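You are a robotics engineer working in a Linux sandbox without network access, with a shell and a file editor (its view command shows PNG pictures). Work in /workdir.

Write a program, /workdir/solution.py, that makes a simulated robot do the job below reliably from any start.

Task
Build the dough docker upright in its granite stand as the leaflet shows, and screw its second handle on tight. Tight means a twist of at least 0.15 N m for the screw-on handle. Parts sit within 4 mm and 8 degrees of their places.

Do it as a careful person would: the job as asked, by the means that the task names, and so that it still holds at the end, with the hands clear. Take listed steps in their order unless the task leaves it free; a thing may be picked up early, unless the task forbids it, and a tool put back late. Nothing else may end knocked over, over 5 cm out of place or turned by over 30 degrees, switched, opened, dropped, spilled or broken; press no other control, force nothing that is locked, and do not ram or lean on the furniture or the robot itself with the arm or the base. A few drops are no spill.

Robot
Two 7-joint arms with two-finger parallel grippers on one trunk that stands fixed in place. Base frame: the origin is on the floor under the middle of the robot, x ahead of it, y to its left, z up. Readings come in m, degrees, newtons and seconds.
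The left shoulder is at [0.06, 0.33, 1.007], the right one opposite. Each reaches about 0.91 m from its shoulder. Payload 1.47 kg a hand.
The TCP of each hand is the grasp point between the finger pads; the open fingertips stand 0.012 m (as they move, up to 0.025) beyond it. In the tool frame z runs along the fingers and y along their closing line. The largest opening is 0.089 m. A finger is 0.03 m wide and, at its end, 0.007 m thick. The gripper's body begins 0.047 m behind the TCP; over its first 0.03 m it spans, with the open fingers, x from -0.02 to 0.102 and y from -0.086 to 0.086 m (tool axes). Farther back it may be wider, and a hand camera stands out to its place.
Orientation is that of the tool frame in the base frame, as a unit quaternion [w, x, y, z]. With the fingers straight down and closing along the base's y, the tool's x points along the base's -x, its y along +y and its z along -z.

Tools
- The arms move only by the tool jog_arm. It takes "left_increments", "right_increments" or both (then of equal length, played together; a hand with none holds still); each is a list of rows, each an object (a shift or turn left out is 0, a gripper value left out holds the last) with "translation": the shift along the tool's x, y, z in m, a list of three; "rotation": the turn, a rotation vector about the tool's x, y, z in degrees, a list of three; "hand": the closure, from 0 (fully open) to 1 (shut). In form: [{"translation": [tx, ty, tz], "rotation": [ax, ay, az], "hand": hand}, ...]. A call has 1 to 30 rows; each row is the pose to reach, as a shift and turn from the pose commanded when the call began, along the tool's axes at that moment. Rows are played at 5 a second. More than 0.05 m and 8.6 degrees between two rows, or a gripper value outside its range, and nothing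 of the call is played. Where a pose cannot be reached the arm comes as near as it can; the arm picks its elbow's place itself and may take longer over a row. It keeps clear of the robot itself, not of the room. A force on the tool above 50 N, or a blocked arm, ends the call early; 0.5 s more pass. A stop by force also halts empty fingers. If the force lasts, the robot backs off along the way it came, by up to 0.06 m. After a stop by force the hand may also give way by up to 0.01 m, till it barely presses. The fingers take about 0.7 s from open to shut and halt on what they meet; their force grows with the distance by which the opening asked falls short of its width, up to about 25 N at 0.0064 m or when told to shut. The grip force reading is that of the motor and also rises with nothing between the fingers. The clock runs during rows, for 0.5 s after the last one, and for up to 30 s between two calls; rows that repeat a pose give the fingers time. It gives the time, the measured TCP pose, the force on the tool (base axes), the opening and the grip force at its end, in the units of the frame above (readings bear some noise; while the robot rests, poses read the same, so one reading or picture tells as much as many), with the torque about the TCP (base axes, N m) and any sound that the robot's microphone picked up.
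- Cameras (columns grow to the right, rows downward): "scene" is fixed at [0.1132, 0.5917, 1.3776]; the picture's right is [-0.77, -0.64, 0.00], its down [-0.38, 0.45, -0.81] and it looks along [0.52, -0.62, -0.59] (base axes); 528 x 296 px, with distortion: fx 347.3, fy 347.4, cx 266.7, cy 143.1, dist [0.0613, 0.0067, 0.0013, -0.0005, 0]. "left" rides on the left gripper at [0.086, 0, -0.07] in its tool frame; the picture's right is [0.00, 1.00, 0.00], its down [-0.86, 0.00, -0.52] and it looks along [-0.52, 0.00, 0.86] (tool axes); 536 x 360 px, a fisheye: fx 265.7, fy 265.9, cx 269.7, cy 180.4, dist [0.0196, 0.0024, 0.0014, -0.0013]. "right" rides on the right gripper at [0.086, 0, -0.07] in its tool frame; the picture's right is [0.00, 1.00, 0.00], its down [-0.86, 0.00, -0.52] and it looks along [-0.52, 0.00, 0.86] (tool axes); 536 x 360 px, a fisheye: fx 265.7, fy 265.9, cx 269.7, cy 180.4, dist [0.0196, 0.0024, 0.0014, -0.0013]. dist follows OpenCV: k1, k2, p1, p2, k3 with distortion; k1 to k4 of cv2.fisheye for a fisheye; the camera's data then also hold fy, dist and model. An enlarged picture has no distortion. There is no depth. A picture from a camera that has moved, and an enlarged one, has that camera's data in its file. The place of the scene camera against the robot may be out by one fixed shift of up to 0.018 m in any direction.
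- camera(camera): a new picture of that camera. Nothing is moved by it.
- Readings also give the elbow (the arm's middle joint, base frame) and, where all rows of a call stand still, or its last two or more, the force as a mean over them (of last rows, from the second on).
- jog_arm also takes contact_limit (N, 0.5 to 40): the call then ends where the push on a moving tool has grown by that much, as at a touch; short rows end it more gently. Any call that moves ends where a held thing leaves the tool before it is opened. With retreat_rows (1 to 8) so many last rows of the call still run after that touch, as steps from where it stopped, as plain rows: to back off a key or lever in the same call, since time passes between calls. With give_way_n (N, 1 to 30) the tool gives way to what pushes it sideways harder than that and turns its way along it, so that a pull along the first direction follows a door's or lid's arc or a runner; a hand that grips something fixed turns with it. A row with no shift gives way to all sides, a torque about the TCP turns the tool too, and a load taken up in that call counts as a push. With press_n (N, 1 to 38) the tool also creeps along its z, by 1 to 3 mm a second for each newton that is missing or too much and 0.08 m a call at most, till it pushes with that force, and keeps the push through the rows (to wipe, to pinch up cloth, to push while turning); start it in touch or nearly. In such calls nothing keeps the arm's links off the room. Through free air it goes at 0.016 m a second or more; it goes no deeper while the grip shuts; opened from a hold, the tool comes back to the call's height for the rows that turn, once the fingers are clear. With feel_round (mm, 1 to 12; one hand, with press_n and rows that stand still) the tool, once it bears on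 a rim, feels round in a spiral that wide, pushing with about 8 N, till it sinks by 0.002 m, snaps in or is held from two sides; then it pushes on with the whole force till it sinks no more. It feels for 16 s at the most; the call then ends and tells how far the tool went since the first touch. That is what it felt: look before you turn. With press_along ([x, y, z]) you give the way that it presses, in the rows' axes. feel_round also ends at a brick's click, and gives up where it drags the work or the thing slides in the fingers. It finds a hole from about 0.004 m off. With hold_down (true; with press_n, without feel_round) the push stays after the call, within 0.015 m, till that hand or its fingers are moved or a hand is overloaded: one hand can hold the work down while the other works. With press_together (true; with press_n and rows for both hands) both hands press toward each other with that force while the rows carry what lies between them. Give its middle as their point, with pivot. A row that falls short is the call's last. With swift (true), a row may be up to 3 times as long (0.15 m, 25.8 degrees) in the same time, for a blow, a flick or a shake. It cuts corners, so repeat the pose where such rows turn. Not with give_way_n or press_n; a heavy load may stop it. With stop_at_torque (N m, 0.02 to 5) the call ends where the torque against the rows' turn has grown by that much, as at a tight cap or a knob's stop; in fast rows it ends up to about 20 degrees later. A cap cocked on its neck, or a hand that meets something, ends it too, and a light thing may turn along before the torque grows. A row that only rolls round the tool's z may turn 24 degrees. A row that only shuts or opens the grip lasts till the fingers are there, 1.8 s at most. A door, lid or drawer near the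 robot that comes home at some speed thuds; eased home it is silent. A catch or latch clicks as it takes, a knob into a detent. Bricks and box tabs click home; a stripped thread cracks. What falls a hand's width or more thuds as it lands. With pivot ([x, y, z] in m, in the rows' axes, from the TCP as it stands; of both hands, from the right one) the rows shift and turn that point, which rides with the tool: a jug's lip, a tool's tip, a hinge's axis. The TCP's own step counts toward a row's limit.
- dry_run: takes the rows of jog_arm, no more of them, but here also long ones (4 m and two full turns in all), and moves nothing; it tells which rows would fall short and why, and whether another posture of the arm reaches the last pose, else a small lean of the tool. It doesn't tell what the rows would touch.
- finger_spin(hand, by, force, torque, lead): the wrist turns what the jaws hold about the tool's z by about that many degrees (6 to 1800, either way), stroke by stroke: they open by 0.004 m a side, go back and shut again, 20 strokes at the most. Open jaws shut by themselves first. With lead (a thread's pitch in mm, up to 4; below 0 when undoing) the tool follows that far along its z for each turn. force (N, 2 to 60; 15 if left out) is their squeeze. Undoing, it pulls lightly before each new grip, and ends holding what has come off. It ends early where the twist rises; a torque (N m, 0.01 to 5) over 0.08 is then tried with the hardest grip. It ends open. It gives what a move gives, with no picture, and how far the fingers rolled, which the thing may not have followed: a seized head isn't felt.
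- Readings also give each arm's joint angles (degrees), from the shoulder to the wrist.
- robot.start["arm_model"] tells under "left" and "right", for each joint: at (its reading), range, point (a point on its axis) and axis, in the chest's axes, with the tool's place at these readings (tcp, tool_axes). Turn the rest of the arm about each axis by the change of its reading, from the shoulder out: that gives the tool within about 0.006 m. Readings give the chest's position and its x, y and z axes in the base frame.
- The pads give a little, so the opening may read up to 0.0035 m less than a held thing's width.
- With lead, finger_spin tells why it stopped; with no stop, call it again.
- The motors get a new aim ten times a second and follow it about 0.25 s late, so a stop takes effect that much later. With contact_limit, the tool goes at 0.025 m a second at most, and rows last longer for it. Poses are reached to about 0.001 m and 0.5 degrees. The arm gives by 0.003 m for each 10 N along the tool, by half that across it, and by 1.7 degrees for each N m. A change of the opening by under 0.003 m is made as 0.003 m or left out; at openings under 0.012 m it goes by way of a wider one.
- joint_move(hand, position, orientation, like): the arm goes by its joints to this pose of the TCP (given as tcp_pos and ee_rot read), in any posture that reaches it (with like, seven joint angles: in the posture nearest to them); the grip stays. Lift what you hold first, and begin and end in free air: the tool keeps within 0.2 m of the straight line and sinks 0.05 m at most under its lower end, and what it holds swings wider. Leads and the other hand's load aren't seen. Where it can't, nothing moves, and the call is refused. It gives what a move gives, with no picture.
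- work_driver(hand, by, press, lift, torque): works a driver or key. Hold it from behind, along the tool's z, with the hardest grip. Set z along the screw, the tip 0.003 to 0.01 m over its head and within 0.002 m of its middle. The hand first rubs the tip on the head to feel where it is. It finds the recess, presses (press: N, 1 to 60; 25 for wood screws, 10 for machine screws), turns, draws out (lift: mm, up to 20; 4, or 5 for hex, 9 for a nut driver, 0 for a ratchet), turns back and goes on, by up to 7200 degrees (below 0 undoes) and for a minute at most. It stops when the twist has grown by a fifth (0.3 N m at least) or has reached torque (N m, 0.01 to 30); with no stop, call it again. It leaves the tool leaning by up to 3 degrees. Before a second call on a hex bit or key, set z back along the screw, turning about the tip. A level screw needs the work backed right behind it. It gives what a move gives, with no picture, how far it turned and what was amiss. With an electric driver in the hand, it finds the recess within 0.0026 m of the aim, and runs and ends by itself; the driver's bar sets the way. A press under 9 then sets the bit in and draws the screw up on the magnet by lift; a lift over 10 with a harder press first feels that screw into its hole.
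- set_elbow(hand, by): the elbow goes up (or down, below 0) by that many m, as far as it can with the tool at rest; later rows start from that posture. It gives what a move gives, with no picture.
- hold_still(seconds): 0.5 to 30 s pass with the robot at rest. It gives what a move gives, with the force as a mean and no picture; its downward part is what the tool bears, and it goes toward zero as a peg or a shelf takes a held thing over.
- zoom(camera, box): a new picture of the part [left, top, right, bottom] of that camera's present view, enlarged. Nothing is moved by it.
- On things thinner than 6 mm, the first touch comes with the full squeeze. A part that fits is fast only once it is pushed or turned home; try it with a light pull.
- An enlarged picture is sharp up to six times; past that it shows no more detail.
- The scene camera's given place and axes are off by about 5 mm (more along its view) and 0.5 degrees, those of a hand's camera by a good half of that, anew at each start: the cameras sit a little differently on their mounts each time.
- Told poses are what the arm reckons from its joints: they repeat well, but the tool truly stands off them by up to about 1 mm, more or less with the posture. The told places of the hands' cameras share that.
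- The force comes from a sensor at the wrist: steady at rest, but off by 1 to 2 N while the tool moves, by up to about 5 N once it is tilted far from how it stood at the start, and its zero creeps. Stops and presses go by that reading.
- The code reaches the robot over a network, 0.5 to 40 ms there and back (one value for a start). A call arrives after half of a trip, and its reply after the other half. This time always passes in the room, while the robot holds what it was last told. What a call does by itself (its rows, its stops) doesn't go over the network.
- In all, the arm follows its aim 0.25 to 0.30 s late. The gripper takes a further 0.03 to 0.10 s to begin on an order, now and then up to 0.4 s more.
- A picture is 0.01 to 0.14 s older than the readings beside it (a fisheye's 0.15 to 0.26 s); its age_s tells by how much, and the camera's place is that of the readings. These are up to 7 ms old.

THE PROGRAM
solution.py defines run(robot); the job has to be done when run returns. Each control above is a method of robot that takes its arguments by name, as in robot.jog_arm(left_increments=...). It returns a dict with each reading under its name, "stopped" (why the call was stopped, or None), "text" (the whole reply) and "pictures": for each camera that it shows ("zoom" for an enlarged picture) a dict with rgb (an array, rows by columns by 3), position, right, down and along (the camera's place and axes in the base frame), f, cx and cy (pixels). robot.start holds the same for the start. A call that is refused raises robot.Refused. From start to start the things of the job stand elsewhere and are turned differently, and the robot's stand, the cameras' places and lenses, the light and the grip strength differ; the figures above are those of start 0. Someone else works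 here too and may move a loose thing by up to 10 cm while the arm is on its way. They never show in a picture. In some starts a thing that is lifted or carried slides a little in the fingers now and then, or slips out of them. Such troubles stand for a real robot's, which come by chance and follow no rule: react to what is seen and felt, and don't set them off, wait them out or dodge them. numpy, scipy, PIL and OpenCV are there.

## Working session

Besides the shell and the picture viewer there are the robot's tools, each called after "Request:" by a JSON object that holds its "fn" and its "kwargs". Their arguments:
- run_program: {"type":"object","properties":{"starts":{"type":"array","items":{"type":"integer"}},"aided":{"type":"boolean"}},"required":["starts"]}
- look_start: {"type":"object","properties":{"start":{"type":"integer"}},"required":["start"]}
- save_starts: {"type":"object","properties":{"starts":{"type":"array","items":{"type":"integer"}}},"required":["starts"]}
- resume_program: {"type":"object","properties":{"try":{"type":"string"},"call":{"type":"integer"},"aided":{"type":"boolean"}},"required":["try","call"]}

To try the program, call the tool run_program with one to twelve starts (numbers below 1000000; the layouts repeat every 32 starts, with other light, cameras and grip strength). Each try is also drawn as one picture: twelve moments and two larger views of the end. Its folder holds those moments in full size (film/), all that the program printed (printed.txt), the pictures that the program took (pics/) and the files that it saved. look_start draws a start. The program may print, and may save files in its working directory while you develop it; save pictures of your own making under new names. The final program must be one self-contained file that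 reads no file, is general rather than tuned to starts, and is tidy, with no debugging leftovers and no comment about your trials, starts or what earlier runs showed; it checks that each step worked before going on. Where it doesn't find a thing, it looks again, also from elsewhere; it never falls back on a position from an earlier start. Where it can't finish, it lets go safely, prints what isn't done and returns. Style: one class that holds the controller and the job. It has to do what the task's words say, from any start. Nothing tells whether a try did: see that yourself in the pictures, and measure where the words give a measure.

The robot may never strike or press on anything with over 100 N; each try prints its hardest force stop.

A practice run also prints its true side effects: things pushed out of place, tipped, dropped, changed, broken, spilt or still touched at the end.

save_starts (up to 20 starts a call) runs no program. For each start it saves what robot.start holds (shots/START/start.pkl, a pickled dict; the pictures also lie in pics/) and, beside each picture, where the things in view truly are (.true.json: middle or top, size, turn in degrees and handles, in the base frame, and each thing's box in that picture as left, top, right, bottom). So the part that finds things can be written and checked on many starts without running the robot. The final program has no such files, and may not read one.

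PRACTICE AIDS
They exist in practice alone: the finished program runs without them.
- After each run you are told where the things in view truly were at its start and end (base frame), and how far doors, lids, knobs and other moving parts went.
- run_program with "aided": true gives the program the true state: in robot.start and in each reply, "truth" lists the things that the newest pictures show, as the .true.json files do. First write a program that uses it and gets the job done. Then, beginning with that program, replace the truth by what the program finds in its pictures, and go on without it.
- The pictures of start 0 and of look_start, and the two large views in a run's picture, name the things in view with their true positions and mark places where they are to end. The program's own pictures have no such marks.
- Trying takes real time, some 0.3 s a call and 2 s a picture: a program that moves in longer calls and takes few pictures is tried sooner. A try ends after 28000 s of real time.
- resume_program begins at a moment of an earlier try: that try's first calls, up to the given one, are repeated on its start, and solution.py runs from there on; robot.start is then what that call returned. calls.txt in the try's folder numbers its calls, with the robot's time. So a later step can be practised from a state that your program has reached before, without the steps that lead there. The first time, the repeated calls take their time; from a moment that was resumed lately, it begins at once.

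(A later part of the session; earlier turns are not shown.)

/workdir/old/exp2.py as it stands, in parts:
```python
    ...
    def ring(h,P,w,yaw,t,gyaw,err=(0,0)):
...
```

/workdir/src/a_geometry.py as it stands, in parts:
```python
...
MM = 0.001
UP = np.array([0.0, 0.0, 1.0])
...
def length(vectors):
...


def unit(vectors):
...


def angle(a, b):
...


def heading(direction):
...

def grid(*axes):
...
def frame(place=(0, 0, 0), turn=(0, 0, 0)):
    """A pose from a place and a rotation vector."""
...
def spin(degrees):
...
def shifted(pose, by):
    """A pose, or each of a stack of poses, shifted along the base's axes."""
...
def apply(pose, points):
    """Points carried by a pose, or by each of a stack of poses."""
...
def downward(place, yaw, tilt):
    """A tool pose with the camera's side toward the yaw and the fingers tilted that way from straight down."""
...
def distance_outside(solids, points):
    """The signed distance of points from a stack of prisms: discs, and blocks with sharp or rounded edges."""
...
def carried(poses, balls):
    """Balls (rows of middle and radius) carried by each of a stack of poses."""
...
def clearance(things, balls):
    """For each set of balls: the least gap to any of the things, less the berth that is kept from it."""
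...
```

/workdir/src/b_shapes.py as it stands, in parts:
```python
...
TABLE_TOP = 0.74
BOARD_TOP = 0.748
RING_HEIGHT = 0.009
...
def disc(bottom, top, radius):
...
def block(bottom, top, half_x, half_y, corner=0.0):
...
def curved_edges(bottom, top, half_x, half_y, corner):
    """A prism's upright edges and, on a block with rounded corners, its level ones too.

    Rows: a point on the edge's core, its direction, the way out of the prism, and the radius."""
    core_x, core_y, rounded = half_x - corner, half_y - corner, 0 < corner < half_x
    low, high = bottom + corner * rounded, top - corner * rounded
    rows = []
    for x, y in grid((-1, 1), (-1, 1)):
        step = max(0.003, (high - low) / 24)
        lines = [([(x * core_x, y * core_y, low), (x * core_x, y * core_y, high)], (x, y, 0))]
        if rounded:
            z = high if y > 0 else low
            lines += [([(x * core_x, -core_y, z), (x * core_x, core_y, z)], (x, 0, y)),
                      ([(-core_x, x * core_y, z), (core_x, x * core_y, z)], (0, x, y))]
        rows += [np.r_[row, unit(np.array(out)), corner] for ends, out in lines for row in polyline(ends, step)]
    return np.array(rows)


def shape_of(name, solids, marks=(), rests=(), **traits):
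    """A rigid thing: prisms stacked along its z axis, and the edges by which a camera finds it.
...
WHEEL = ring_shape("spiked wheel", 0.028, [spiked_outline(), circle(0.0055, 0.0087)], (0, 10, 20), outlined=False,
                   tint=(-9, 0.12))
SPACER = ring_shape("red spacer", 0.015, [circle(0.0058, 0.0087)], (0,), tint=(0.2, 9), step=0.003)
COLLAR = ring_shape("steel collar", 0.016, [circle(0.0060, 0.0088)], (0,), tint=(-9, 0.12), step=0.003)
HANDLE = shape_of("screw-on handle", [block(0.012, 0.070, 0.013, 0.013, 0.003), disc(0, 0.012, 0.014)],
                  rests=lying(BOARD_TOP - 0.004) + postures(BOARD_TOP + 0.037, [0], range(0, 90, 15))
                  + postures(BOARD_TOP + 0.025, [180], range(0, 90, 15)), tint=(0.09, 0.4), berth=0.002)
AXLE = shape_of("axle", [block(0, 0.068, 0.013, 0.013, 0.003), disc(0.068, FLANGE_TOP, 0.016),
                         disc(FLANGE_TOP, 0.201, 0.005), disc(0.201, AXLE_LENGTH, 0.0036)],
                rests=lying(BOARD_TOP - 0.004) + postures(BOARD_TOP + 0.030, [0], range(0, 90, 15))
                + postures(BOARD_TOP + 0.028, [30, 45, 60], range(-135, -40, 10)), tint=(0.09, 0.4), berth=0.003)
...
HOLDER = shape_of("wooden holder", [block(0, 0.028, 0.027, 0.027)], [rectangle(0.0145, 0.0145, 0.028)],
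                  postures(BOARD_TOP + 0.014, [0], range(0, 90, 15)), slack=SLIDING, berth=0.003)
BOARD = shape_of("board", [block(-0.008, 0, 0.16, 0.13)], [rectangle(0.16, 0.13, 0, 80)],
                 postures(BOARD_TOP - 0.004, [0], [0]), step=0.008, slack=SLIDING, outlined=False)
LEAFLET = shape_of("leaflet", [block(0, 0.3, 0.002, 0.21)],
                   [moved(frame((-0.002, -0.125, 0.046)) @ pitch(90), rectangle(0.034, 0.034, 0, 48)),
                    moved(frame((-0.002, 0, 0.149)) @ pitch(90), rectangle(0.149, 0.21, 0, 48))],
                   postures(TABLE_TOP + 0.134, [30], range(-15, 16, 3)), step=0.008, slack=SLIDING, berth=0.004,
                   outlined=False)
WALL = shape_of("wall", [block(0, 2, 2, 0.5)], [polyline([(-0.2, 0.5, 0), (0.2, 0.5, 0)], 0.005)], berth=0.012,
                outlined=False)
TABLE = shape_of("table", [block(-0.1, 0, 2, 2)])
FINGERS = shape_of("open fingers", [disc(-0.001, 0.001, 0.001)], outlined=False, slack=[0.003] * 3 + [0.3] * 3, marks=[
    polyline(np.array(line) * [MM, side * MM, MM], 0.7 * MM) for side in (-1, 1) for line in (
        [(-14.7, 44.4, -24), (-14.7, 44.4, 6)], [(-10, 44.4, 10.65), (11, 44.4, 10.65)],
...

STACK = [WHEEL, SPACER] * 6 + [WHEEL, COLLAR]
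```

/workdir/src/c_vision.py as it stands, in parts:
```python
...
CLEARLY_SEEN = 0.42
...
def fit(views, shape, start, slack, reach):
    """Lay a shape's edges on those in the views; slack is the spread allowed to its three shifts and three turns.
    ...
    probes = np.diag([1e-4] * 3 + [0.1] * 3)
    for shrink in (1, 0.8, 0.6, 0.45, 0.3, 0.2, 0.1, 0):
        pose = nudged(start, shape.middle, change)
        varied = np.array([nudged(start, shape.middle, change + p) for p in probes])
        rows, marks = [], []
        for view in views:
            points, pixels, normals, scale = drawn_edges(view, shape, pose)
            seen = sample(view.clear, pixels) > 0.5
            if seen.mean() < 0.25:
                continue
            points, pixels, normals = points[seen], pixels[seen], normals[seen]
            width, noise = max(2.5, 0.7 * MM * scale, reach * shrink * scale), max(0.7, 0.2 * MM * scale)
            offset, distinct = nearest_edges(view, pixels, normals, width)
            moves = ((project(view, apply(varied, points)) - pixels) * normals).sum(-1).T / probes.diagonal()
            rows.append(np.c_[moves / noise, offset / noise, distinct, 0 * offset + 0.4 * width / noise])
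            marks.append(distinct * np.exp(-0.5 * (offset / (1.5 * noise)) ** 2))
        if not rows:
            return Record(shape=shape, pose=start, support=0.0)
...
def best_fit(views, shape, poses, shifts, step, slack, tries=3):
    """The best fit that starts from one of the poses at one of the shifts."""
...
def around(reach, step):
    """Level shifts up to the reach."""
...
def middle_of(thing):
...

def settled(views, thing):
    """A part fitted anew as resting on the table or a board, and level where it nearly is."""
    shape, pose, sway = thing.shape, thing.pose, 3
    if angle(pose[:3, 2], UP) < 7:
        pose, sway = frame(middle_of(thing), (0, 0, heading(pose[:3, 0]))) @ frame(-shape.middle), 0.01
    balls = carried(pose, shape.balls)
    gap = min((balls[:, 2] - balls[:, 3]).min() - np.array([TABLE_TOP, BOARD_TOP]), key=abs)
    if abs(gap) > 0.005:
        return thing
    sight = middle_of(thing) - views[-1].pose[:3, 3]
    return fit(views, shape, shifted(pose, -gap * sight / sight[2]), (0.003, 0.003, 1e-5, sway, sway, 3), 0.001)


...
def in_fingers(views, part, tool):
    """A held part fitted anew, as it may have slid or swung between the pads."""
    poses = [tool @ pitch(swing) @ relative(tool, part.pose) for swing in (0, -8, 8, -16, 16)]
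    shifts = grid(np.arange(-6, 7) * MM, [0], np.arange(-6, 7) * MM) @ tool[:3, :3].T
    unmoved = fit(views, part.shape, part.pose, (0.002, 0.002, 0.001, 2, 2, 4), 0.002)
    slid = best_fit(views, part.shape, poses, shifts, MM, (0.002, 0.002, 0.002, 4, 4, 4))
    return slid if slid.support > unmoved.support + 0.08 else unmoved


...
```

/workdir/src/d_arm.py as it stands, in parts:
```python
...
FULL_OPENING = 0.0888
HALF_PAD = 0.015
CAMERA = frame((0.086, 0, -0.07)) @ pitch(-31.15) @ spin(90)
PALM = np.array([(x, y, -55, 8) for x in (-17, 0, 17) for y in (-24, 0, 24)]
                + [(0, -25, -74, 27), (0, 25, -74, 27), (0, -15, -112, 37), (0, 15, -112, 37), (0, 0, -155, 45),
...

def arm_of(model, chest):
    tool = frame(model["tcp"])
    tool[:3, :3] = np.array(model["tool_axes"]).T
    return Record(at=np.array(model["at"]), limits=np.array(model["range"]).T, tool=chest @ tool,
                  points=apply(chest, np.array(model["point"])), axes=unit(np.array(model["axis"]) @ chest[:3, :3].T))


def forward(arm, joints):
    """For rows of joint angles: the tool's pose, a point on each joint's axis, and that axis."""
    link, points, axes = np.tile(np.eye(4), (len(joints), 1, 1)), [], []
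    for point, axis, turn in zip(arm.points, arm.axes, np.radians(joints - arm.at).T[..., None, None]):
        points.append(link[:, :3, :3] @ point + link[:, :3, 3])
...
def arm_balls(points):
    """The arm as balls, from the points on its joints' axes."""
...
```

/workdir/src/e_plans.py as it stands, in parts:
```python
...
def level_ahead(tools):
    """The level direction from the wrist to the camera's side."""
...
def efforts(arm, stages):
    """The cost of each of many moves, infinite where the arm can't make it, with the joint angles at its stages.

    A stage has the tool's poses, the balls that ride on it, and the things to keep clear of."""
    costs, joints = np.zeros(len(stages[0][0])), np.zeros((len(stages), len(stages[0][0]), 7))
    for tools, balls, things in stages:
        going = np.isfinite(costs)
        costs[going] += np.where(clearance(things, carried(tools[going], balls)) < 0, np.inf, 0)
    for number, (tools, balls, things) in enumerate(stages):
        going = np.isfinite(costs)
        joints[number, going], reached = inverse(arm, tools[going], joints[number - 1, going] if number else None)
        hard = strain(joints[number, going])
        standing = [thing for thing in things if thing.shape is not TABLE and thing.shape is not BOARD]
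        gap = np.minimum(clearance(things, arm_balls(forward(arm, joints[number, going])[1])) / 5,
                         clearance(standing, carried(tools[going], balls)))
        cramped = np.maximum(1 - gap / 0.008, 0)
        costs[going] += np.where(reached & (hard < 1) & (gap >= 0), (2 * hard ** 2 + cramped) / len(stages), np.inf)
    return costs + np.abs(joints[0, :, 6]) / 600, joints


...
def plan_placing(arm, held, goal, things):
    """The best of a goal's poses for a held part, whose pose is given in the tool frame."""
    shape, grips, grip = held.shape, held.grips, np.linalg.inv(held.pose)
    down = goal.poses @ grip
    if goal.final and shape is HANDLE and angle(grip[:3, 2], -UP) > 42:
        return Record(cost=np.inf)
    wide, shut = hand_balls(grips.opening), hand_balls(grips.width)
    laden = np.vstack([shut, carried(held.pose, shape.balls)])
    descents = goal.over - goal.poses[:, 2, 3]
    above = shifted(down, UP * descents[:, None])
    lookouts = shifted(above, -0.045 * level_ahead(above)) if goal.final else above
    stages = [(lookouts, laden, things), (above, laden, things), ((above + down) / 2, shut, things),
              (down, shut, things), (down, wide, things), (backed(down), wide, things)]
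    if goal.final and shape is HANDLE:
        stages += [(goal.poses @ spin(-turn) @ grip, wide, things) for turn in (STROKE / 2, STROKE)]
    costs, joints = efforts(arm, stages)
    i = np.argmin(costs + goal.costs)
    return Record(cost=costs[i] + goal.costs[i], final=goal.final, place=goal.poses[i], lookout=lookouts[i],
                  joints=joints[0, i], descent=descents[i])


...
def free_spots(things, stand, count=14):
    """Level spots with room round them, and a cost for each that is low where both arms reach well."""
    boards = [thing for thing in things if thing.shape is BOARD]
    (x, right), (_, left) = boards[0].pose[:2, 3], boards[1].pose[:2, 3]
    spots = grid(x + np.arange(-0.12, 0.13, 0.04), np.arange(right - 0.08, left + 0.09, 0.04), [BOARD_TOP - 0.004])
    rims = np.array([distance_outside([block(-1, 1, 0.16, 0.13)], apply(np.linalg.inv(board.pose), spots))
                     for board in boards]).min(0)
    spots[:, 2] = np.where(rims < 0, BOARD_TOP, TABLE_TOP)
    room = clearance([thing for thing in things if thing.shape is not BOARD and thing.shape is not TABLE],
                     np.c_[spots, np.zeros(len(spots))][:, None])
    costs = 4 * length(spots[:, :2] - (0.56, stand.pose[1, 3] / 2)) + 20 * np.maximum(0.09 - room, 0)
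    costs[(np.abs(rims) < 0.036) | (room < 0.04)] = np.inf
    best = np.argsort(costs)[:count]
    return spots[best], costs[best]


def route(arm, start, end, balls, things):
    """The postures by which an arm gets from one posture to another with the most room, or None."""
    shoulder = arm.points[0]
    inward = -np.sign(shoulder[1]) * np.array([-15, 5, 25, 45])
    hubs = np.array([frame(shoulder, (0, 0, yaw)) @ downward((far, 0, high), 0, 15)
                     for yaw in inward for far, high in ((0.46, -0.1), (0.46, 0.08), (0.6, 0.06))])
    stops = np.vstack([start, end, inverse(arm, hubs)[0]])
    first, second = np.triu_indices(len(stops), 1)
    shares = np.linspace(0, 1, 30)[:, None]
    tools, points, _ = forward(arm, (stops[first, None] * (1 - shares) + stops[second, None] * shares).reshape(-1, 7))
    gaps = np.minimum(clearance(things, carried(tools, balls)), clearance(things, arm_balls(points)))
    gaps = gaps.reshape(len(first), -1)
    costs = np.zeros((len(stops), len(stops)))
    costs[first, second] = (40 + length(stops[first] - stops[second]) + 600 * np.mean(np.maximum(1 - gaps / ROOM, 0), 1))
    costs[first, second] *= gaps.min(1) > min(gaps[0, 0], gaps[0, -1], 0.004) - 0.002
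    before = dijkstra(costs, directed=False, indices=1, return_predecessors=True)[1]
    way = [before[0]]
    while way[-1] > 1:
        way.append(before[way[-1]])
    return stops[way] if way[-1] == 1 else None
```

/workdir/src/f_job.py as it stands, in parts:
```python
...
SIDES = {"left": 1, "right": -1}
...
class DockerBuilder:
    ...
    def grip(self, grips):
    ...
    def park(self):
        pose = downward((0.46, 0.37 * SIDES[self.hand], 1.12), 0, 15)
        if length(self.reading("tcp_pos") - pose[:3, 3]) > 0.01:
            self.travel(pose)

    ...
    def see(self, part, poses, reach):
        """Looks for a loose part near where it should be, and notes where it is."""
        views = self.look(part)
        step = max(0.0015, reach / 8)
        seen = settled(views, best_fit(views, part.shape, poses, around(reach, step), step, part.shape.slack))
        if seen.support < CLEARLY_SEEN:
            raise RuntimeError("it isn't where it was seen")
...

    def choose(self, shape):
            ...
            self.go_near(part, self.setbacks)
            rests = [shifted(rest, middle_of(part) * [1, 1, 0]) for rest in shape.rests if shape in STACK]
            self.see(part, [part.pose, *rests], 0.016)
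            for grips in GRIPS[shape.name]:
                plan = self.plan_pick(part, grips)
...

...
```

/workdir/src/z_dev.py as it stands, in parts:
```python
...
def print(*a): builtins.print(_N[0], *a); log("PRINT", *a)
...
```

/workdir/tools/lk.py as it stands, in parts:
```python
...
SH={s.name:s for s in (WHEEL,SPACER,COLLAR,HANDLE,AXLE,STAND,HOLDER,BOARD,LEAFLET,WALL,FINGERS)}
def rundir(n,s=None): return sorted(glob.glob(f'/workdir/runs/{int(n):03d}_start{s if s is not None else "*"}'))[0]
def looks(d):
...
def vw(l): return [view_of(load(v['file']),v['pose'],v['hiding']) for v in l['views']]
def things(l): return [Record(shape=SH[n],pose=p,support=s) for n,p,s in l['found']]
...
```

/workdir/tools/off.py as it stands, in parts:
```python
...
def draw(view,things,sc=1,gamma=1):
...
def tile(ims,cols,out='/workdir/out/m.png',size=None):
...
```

View /workdir/out/m.png

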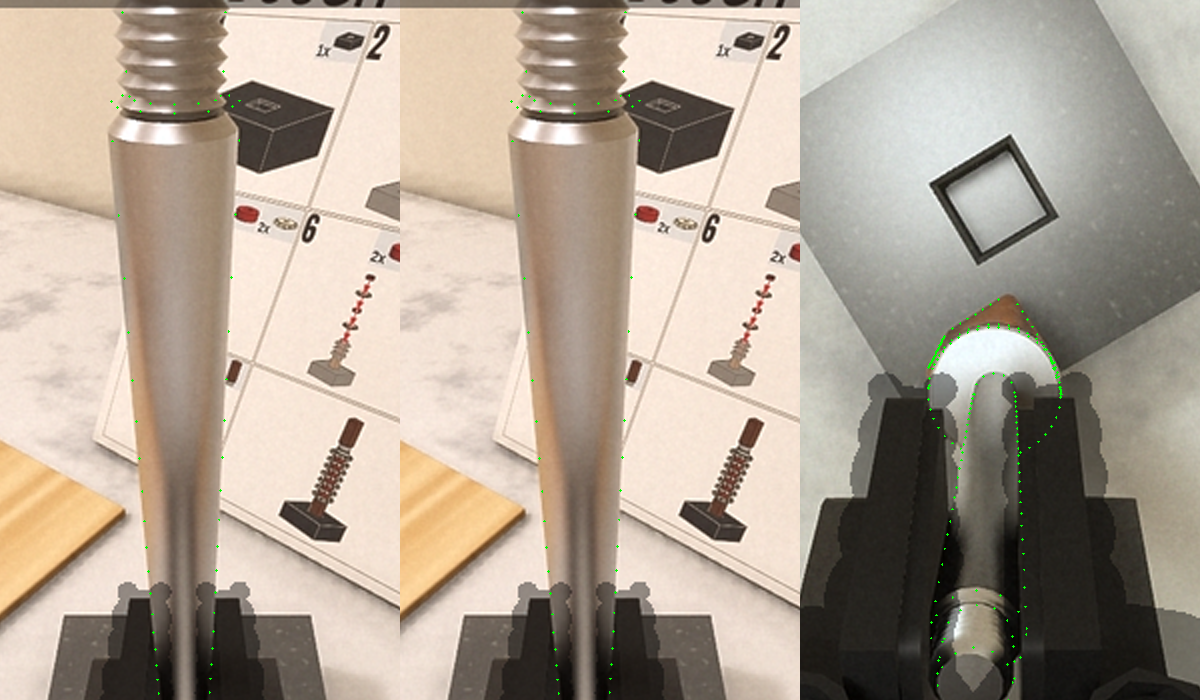

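```bash
cd /workdir
python - <<'EOF'
import re
def sub(f,a,b,n=1):
    s=open(f).read(); assert s.count(a)>=1,(f,a); assert n!=1 or s.count(a)==1,(f,a,s.count(a)); open(f,'w').write(s.replace(a,b))
B,C,D,E,F=[f'src/{n}.py' for n in ('b_shapes','c_vision','d_arm','e_plans','f_job')]
sub(B,"step = max(0.003, (high - low) / 24)","step = max(0.003, (high - low) / 60)")
sub(B,'''TABLE = shape_of("table", [block(-0.1, 0, 2, 2)])
''','''TABLE = shape_of("table", [block(-0.1, 0, 2, 2)])
PILLAR = shape_of("part of the waiting arm", [disc(0, 0.6, 0.09)], berth=0.015)
''')
sub(B,'''STACK = [WHEEL, SPACER] * 6 + [WHEEL, COLLAR]
''','''STACK = [WHEEL, SPACER] * 6 + [WHEEL, COLLAR]


def beyond_boards(things, points):
    """How far points lie outside the nearest board, seen from above; negative on it."""
    return np.min([distance_outside([block(-1, 1, 0.16, 0.13)], apply(np.linalg.inv(thing.pose), points))
                   for thing in things if thing.shape is BOARD], axis=0)


def ring_rest(ring, things, outward):
    """The pose in which a ring would rest a little further outward: level, or tipped over a board's edge."""
    middle, radius = apply(ring.pose, ring.shape.middle), ring.shape.solids[0][2]
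    gaps = beyond_boards(things, middle + MM * np.vstack([np.zeros(3), np.eye(3)]))
    gap = gaps[0] + outward
    lean = np.arctan((BOARD_TOP - TABLE_TOP) / (gap + 0.83 * radius)) if 0 < gap < radius else 0
    height = (TABLE_TOP if gap > 0 else BOARD_TOP) + radius * np.sin(lean) + RING_HEIGHT / 2 * np.cos(lean)
    tipped = frame((*middle[:2], height), np.degrees(lean) * np.cross(UP, unit(gaps[1:] - gaps[0])))
    return tipped @ spin(heading(ring.pose[:3, 0])) @ frame(-ring.shape.middle)
''')
sub(C,"            if seen.mean() < 0.25:\n","            if seen.sum() < min(35, len(seen) / 4):\n")
sub(C,'''def settled(views, thing):
    """A part fitted anew as resting on the table or a board, and level where it nearly is."""
    shape, pose, sway = thing.shape, thing.pose, 3
''','''def guesses(part):
    """The poses that a roughly placed part may truly have, but for a level shift."""
    if part.shape in STACK:
        return [part.pose, *[shifted(rest, middle_of(part) * [1, 1, 0]) for rest in part.shape.rests]]
    leans = range(-12, 13, 3 if part.shape is AXLE else 6)
    return [part.pose @ frame(part.shape.middle, (x, y, 0)) @ spin(roll) @ frame(-part.shape.middle)
            for x, y, roll in grid(leans, leans, (0, -30, 30))]


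def settled(views, thing, room):
    """A part fitted anew as resting on the table or a board, and level where it nearly is."""
    shape, pose, sway = thing.shape, thing.pose, 3
    if shape in STACK:
        rests = [fit(views, shape, ring_rest(thing, room, outward), (0.003, 0.003, 2e-5, 0.3, 0.3, 3), 0.003)
                 for outward in (-0.002, 0.002)]
        rest = max(rests, key=lambda rest: rest.support)
        if rest.support > thing.support - 0.12:
            return rest
''')
sub(C,"    return slid if slid.support > unmoved.support + 0.08 else unmoved","    return slid if slid.support > max(unmoved.support, CLEARLY_SEEN) + 0.08 else unmoved")
sub(F,'''        seen = settled(views, best_fit(views, part.shape, poses, around(reach, step), step, part.shape.slack))
''','''        seen = best_fit(views, part.shape, poses, around(reach, step), step, part.shape.slack, tries=6)
        seen = settled(views, seen, self.room)
''')
sub(F,'''            rests = [shifted(rest, middle_of(part) * [1, 1, 0]) for rest in shape.rests if shape in STACK]
            self.see(part, [part.pose, *rests], 0.016)
''','''            self.see(part, guesses(part), 0.016)
''')
sub(E,'''    rims = np.array([distance_outside([block(-1, 1, 0.16, 0.13)], apply(np.linalg.inv(board.pose), spots))
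                     for board in boards]).min(0)
''','''    rims = beyond_boards(things, spots)
''')
sub(E,'''    if goal.final and shape is HANDLE and angle(grip[:3, 2], -UP) > 42:
''','''    tilt = angle(grip[:3, 2], -UP)
    if goal.final and shape is HANDLE and tilt > 42:
''')
sub(E,'''    lookouts = shifted(above, -0.045 * level_ahead(above)) if goal.final else above
''','''    behind = 0.045 + 0.0025 * max(tilt - 30, 0) * (shape is AXLE)
    lookouts = shifted(above, -behind * level_ahead(above)) if goal.final else above
''')
# the waiting arm as an obstacle
sub(D,'''def arm_of(model, chest):
    tool = frame(model["tcp"])
    tool[:3, :3] = np.array(model["tool_axes"]).T
    return Record(at=np.array(model["at"]), limits=np.array(model["range"]).T, tool=chest @ tool,
                  points=apply(chest, np.array(model["point"])), axes=unit(np.array(model["axis"]) @ chest[:3, :3].T))
''','''def arm_of(model, chest):
    """An arm's joints and, as its neighbours, the other arm's column and parked hand."""
    tool = frame(model["tcp"])
    tool[:3, :3] = np.array(model["tool_axes"]).T
    points = apply(chest, np.array(model["point"]))
    across = [1, -np.sign(points[0, 1]), 1]
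    neighbours = [Record(shape=PILLAR, pose=frame(np.abs(place) * across))
                  for place in ((*points[0, :2], TABLE_TOP), PARKED - [0.02, 0, 0])]
    return Record(at=np.array(model["at"]), limits=np.array(model["range"]).T, tool=chest @ tool, points=points,
                  axes=unit(np.array(model["axis"]) @ chest[:3, :3].T), neighbours=neighbours)
''')
sub(D,"HALF_PAD = 0.015\n","HALF_PAD = 0.015\nPARKED = np.array([0.46, 0.37, 1.12])\n")
sub(F,"downward((0.46, 0.37 * SIDES[self.hand], 1.12), 0, 15)","downward(PARKED * [1, SIDES[self.hand], 1], 0, 15)")
sub(E,'''        gap = np.minimum(clearance(things, arm_balls(forward(arm, joints[number, going])[1])) / 5,
                         clearance(standing, carried(tools[going], balls)))
''','''        gap = np.minimum(clearance(things + arm.neighbours, arm_balls(forward(arm, joints[number, going])[1])) / 5,
                         clearance(standing + arm.neighbours, carried(tools[going], balls)))
''')
sub(E,'''    gaps = np.minimum(clearance(things, carried(tools, balls)), clearance(things, arm_balls(points)))
    gaps = gaps.reshape(len(first), -1)
''','''    gaps = clearance(things + arm.neighbours, np.hstack([carried(tools, balls), arm_balls(points)]))
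    gaps = gaps.reshape(len(first), -1)
''')
EOF
cat > tools/t9.py <<'EOF'
from lk import *
# re-run the close looks of a run with the present code
def room_of(L,n):
    s=[l for l in L if l['kind']=='scene_in' and l['n']<=n][-1]
    return [t for t in things(s) if t.shape in (BOARD,WALL,LEAFLET,HOLDER)], things(s)
def err(l,t):
    tr=l['truth']; tr=tr['things'] if isinstance(tr,dict) else tr
    so=np.array(t.shape.solids); c=apply(t.pose,np.array([0,0,(so[:,0].min()+so[:,1].max())/2]))
    tr=[x for x in tr or [] if t.shape.name.split()[-1] in x['name']]
    if not tr: return 'sup %.2f tilt %.1f'%(t.support,angle(t.pose[:3,2],UP))
    x=min(tr,key=lambda x:length(c-x['centre']))
    return 'sup %.2f tilt %4.1f/%2d err %s'%(t.support,angle(t.pose[:3,2],UP),x['tilt'],np.round((c-x['centre'])*1000,1))
if __name__=='__main__':
  ims=[]
  for run in sys.argv[1].split(','):
    L=looks(rundir(*run.split('.'))); names=sys.argv[2:]
    for i,l in enumerate(L):
        if l['kind']=='settled' and (not names or any(a in l['found'][0][0] for a in names)):
            b=L[i-1]; sh=SH[l['found'][0][0]]; v=vw(l); room,all_=room_of(L,l['n']); ps=b['args'][1]
            t0=time.time()
            prev=[k for k in L[:i-1] if k['kind'] in('settled','scene_in')][-1]
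            first=not(prev['kind']=='settled' and prev['found'][0][0]==sh.name and l['n']-prev['n']<8)
            part=Record(shape=sh,pose=ps[0] if len(ps)<60 else ps[len(ps)//2-1]); reach=0.016 if first else 0.008; step=max(0.0015,reach/8)
            s=best_fit(v,sh,guesses(part) if first else [part.pose],around(reach,step),step,sh.slack,tries=6); r=settled(v,s,room)
            print(run,l['n'],sh.name[:6],'1st' if first else '2nd','OLD',err(l,things(l)[0]),'| FREE %.2f'%s.support,'NEW',err(l,r),'%.1fs'%(time.time()-t0))
            ims.append(draw(v[0],[r]))
  tile(ims[:12],4,size=400)
EOF
python tools/t9.py 18.6,18.0 axle collar handle; python tools/t8.py | tail -2
```

```text
18.6 33 axle 1st OLD sup 0.27 tilt 51.7/46 err [ 1.6 -3.  -5.2] | FREE 0.68 NEW sup 0.67 tilt 46.7/46 err [0.3 0.3 0.9] 0.6s
18.6 57 axle 1st OLD sup 0.30 tilt 34.7/46 err [ 1.3  5.1 13.4] | FREE 0.68 NEW sup 0.68 tilt 45.1/46 err [0.6 0.6 2.6] 0.8s
18.6 81 axle 1st OLD sup 0.36 tilt 50.4/46 err [2.4 1.  4.3] | FREE 0.53 NEW sup 0.56 tilt 45.3/46 err [ 0.3 -0.   2.5] 0.7s
18.6 105 axle 1st OLD sup 0.26 tilt 91.6/46 err [ 47.  365.2 -66.3] | FREE 0.28 NEW sup 0.28 tilt 104.4/46 err [ 43.2 372.7 -80.5] 0.7s
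18.6 129 axle 1st OLD sup 0.45 tilt 46.3/46 err [ 0.6 -0.   1.1] | FREE 0.55 NEW sup 0.60 tilt 48.7/46 err [-0.6 -2.2 -0.9] 0.7s
18.6 132 axle 2nd OLD sup 0.58 tilt 46.2/46 err [ 0.  -0.9  1.3] | FREE 0.39 NEW sup 0.39 tilt 45.9/46 err [ 2.4 -1.2  2.3] 0.1s
18.6 181 axle 1st OLD sup 0.73 tilt  0.0/ 0 err [-1.8  0.2  0.2] | FREE 0.76 NEW sup 0.75 tilt  0.0/ 0 err [-1.8  0.2  0.2] 0.5s
18.6 184 axle 2nd OLD sup 0.45 tilt  0.0/ 0 err [-1.9 -0.4  0.2] | FREE 0.67 NEW sup 0.61 tilt  0.0/ 0 err [-0.9 -0.1  0.3] 0.1s
18.6 519 steel  1st OLD sup 0.65 tilt 21.9/21 err [-0.4  0.8 -0.2] | FREE 0.66 NEW sup 0.64 tilt 21.8/21 err [-0.2  0.7  0.1] 0.2s
18.6 523 steel  2nd OLD sup 0.73 tilt 29.6/21 err [ 3.6  2.3 -4.7] | FREE 0.73 NEW sup 0.73 tilt 29.6/21 err [ 3.6  2.3 -4.7] 0.1s
18.6 550 steel  1st OLD sup 0.65 tilt 20.4/21 err [-0.5  1.3 -0.5] | FREE 0.65 NEW sup 0.61 tilt 21.8/21 err [-0.2  1.2  0.1] 0.2s
18.6 554 steel  2nd OLD sup 0.62 tilt 26.6/21 err [0.6 1.5 0.8] | FREE 0.72 NEW sup 0.63 tilt 20.8/21 err [ 0.1  1.2 -0.1] 0.1s
18.6 572 screw- 1st OLD sup 0.62 tilt 97.4 | FREE 0.65 NEW sup 0.62 tilt 97.4 0.2s
18.6 575 screw- 2nd OLD sup 0.65 tilt 96.6 | FREE 0.73 NEW sup 0.65 tilt 96.6 0.1s
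18.6 613 screw- 1st OLD sup 0.72 tilt 0.0 | FREE 0.74 NEW sup 0.72 tilt 0.0 0.3s
18.6 616 screw- 2nd OLD sup 0.73 tilt 0.0 | FREE 0.79 NEW sup 0.73 tilt 0.0 0.1s
18.0 33 axle 1st OLD sup 0.56 tilt  0.0/ 0 err [-0.5 -0.5  0.2] | FREE 0.66 NEW sup 0.56 tilt  0.0/ 0 err [-0.4 -0.5  0.2] 0.7s
18.0 36 axle 2nd OLD sup 0.52 tilt  0.0/ 0 err [-0.2 -0.1  0.2] | FREE 0.59 NEW sup 0.56 tilt  0.0/ 0 err [-0.1 -0.1  0.2] 0.1s
18.0 340 steel  1st OLD sup 0.67 tilt 19.1/ 0 err [-1.5  1.1 -2.9] | FREE 0.76 NEW sup 0.73 tilt  0.0/ 0 err [-0.2 -0.2  0.5] 0.2s
18.0 365 steel  1st OLD sup 0.62 tilt 20.0/ 0 err [-1.5 -0.8 -2.6] | FREE 0.69 NEW sup 0.71 tilt  0.0/ 0 err [ 0.3 -0.2  0.5] 0.2s
18.0 368 steel  2nd OLD sup 0.73 tilt  0.0/ 0 err [ 0.1 -0.1  0.5] | FREE 0.74 NEW sup 0.73 tilt  0.0/ 0 err [ 0.1 -0.1  0.5] 0.1s
18.0 386 screw- 1st OLD sup 0.68 tilt 92.9 | FREE 0.70 NEW sup 0.69 tilt 91.1 0.2s
18.0 389 screw- 2nd OLD sup 0.76 tilt 91.6 | FREE 0.75 NEW sup 0.76 tilt 91.6 0.1s
18.0 406 screw- 1st OLD sup 0.72 tilt 90.4 | FREE 0.74 NEW sup 0.72 tilt 90.4 0.2s
18.0 410 screw- 2nd OLD sup 0.82 tilt 90.8 | FREE 0.87 NEW sup 0.82 tilt 90.8 0.1s
18.0 428 screw- 1st OLD sup 0.67 tilt 0.0 | FREE 0.68 NEW sup 0.67 tilt 0.0 0.3s
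18.0 432 screw- 2nd OLD sup 0.83 tilt 0.0 | FREE 0.83 NEW sup 0.83 tilt 0.0 0.1s
0.7016623027553806 0.44925738157855477 [ 0.00015351 -0.00066524  0.00002653]
0.5916573197032607
```

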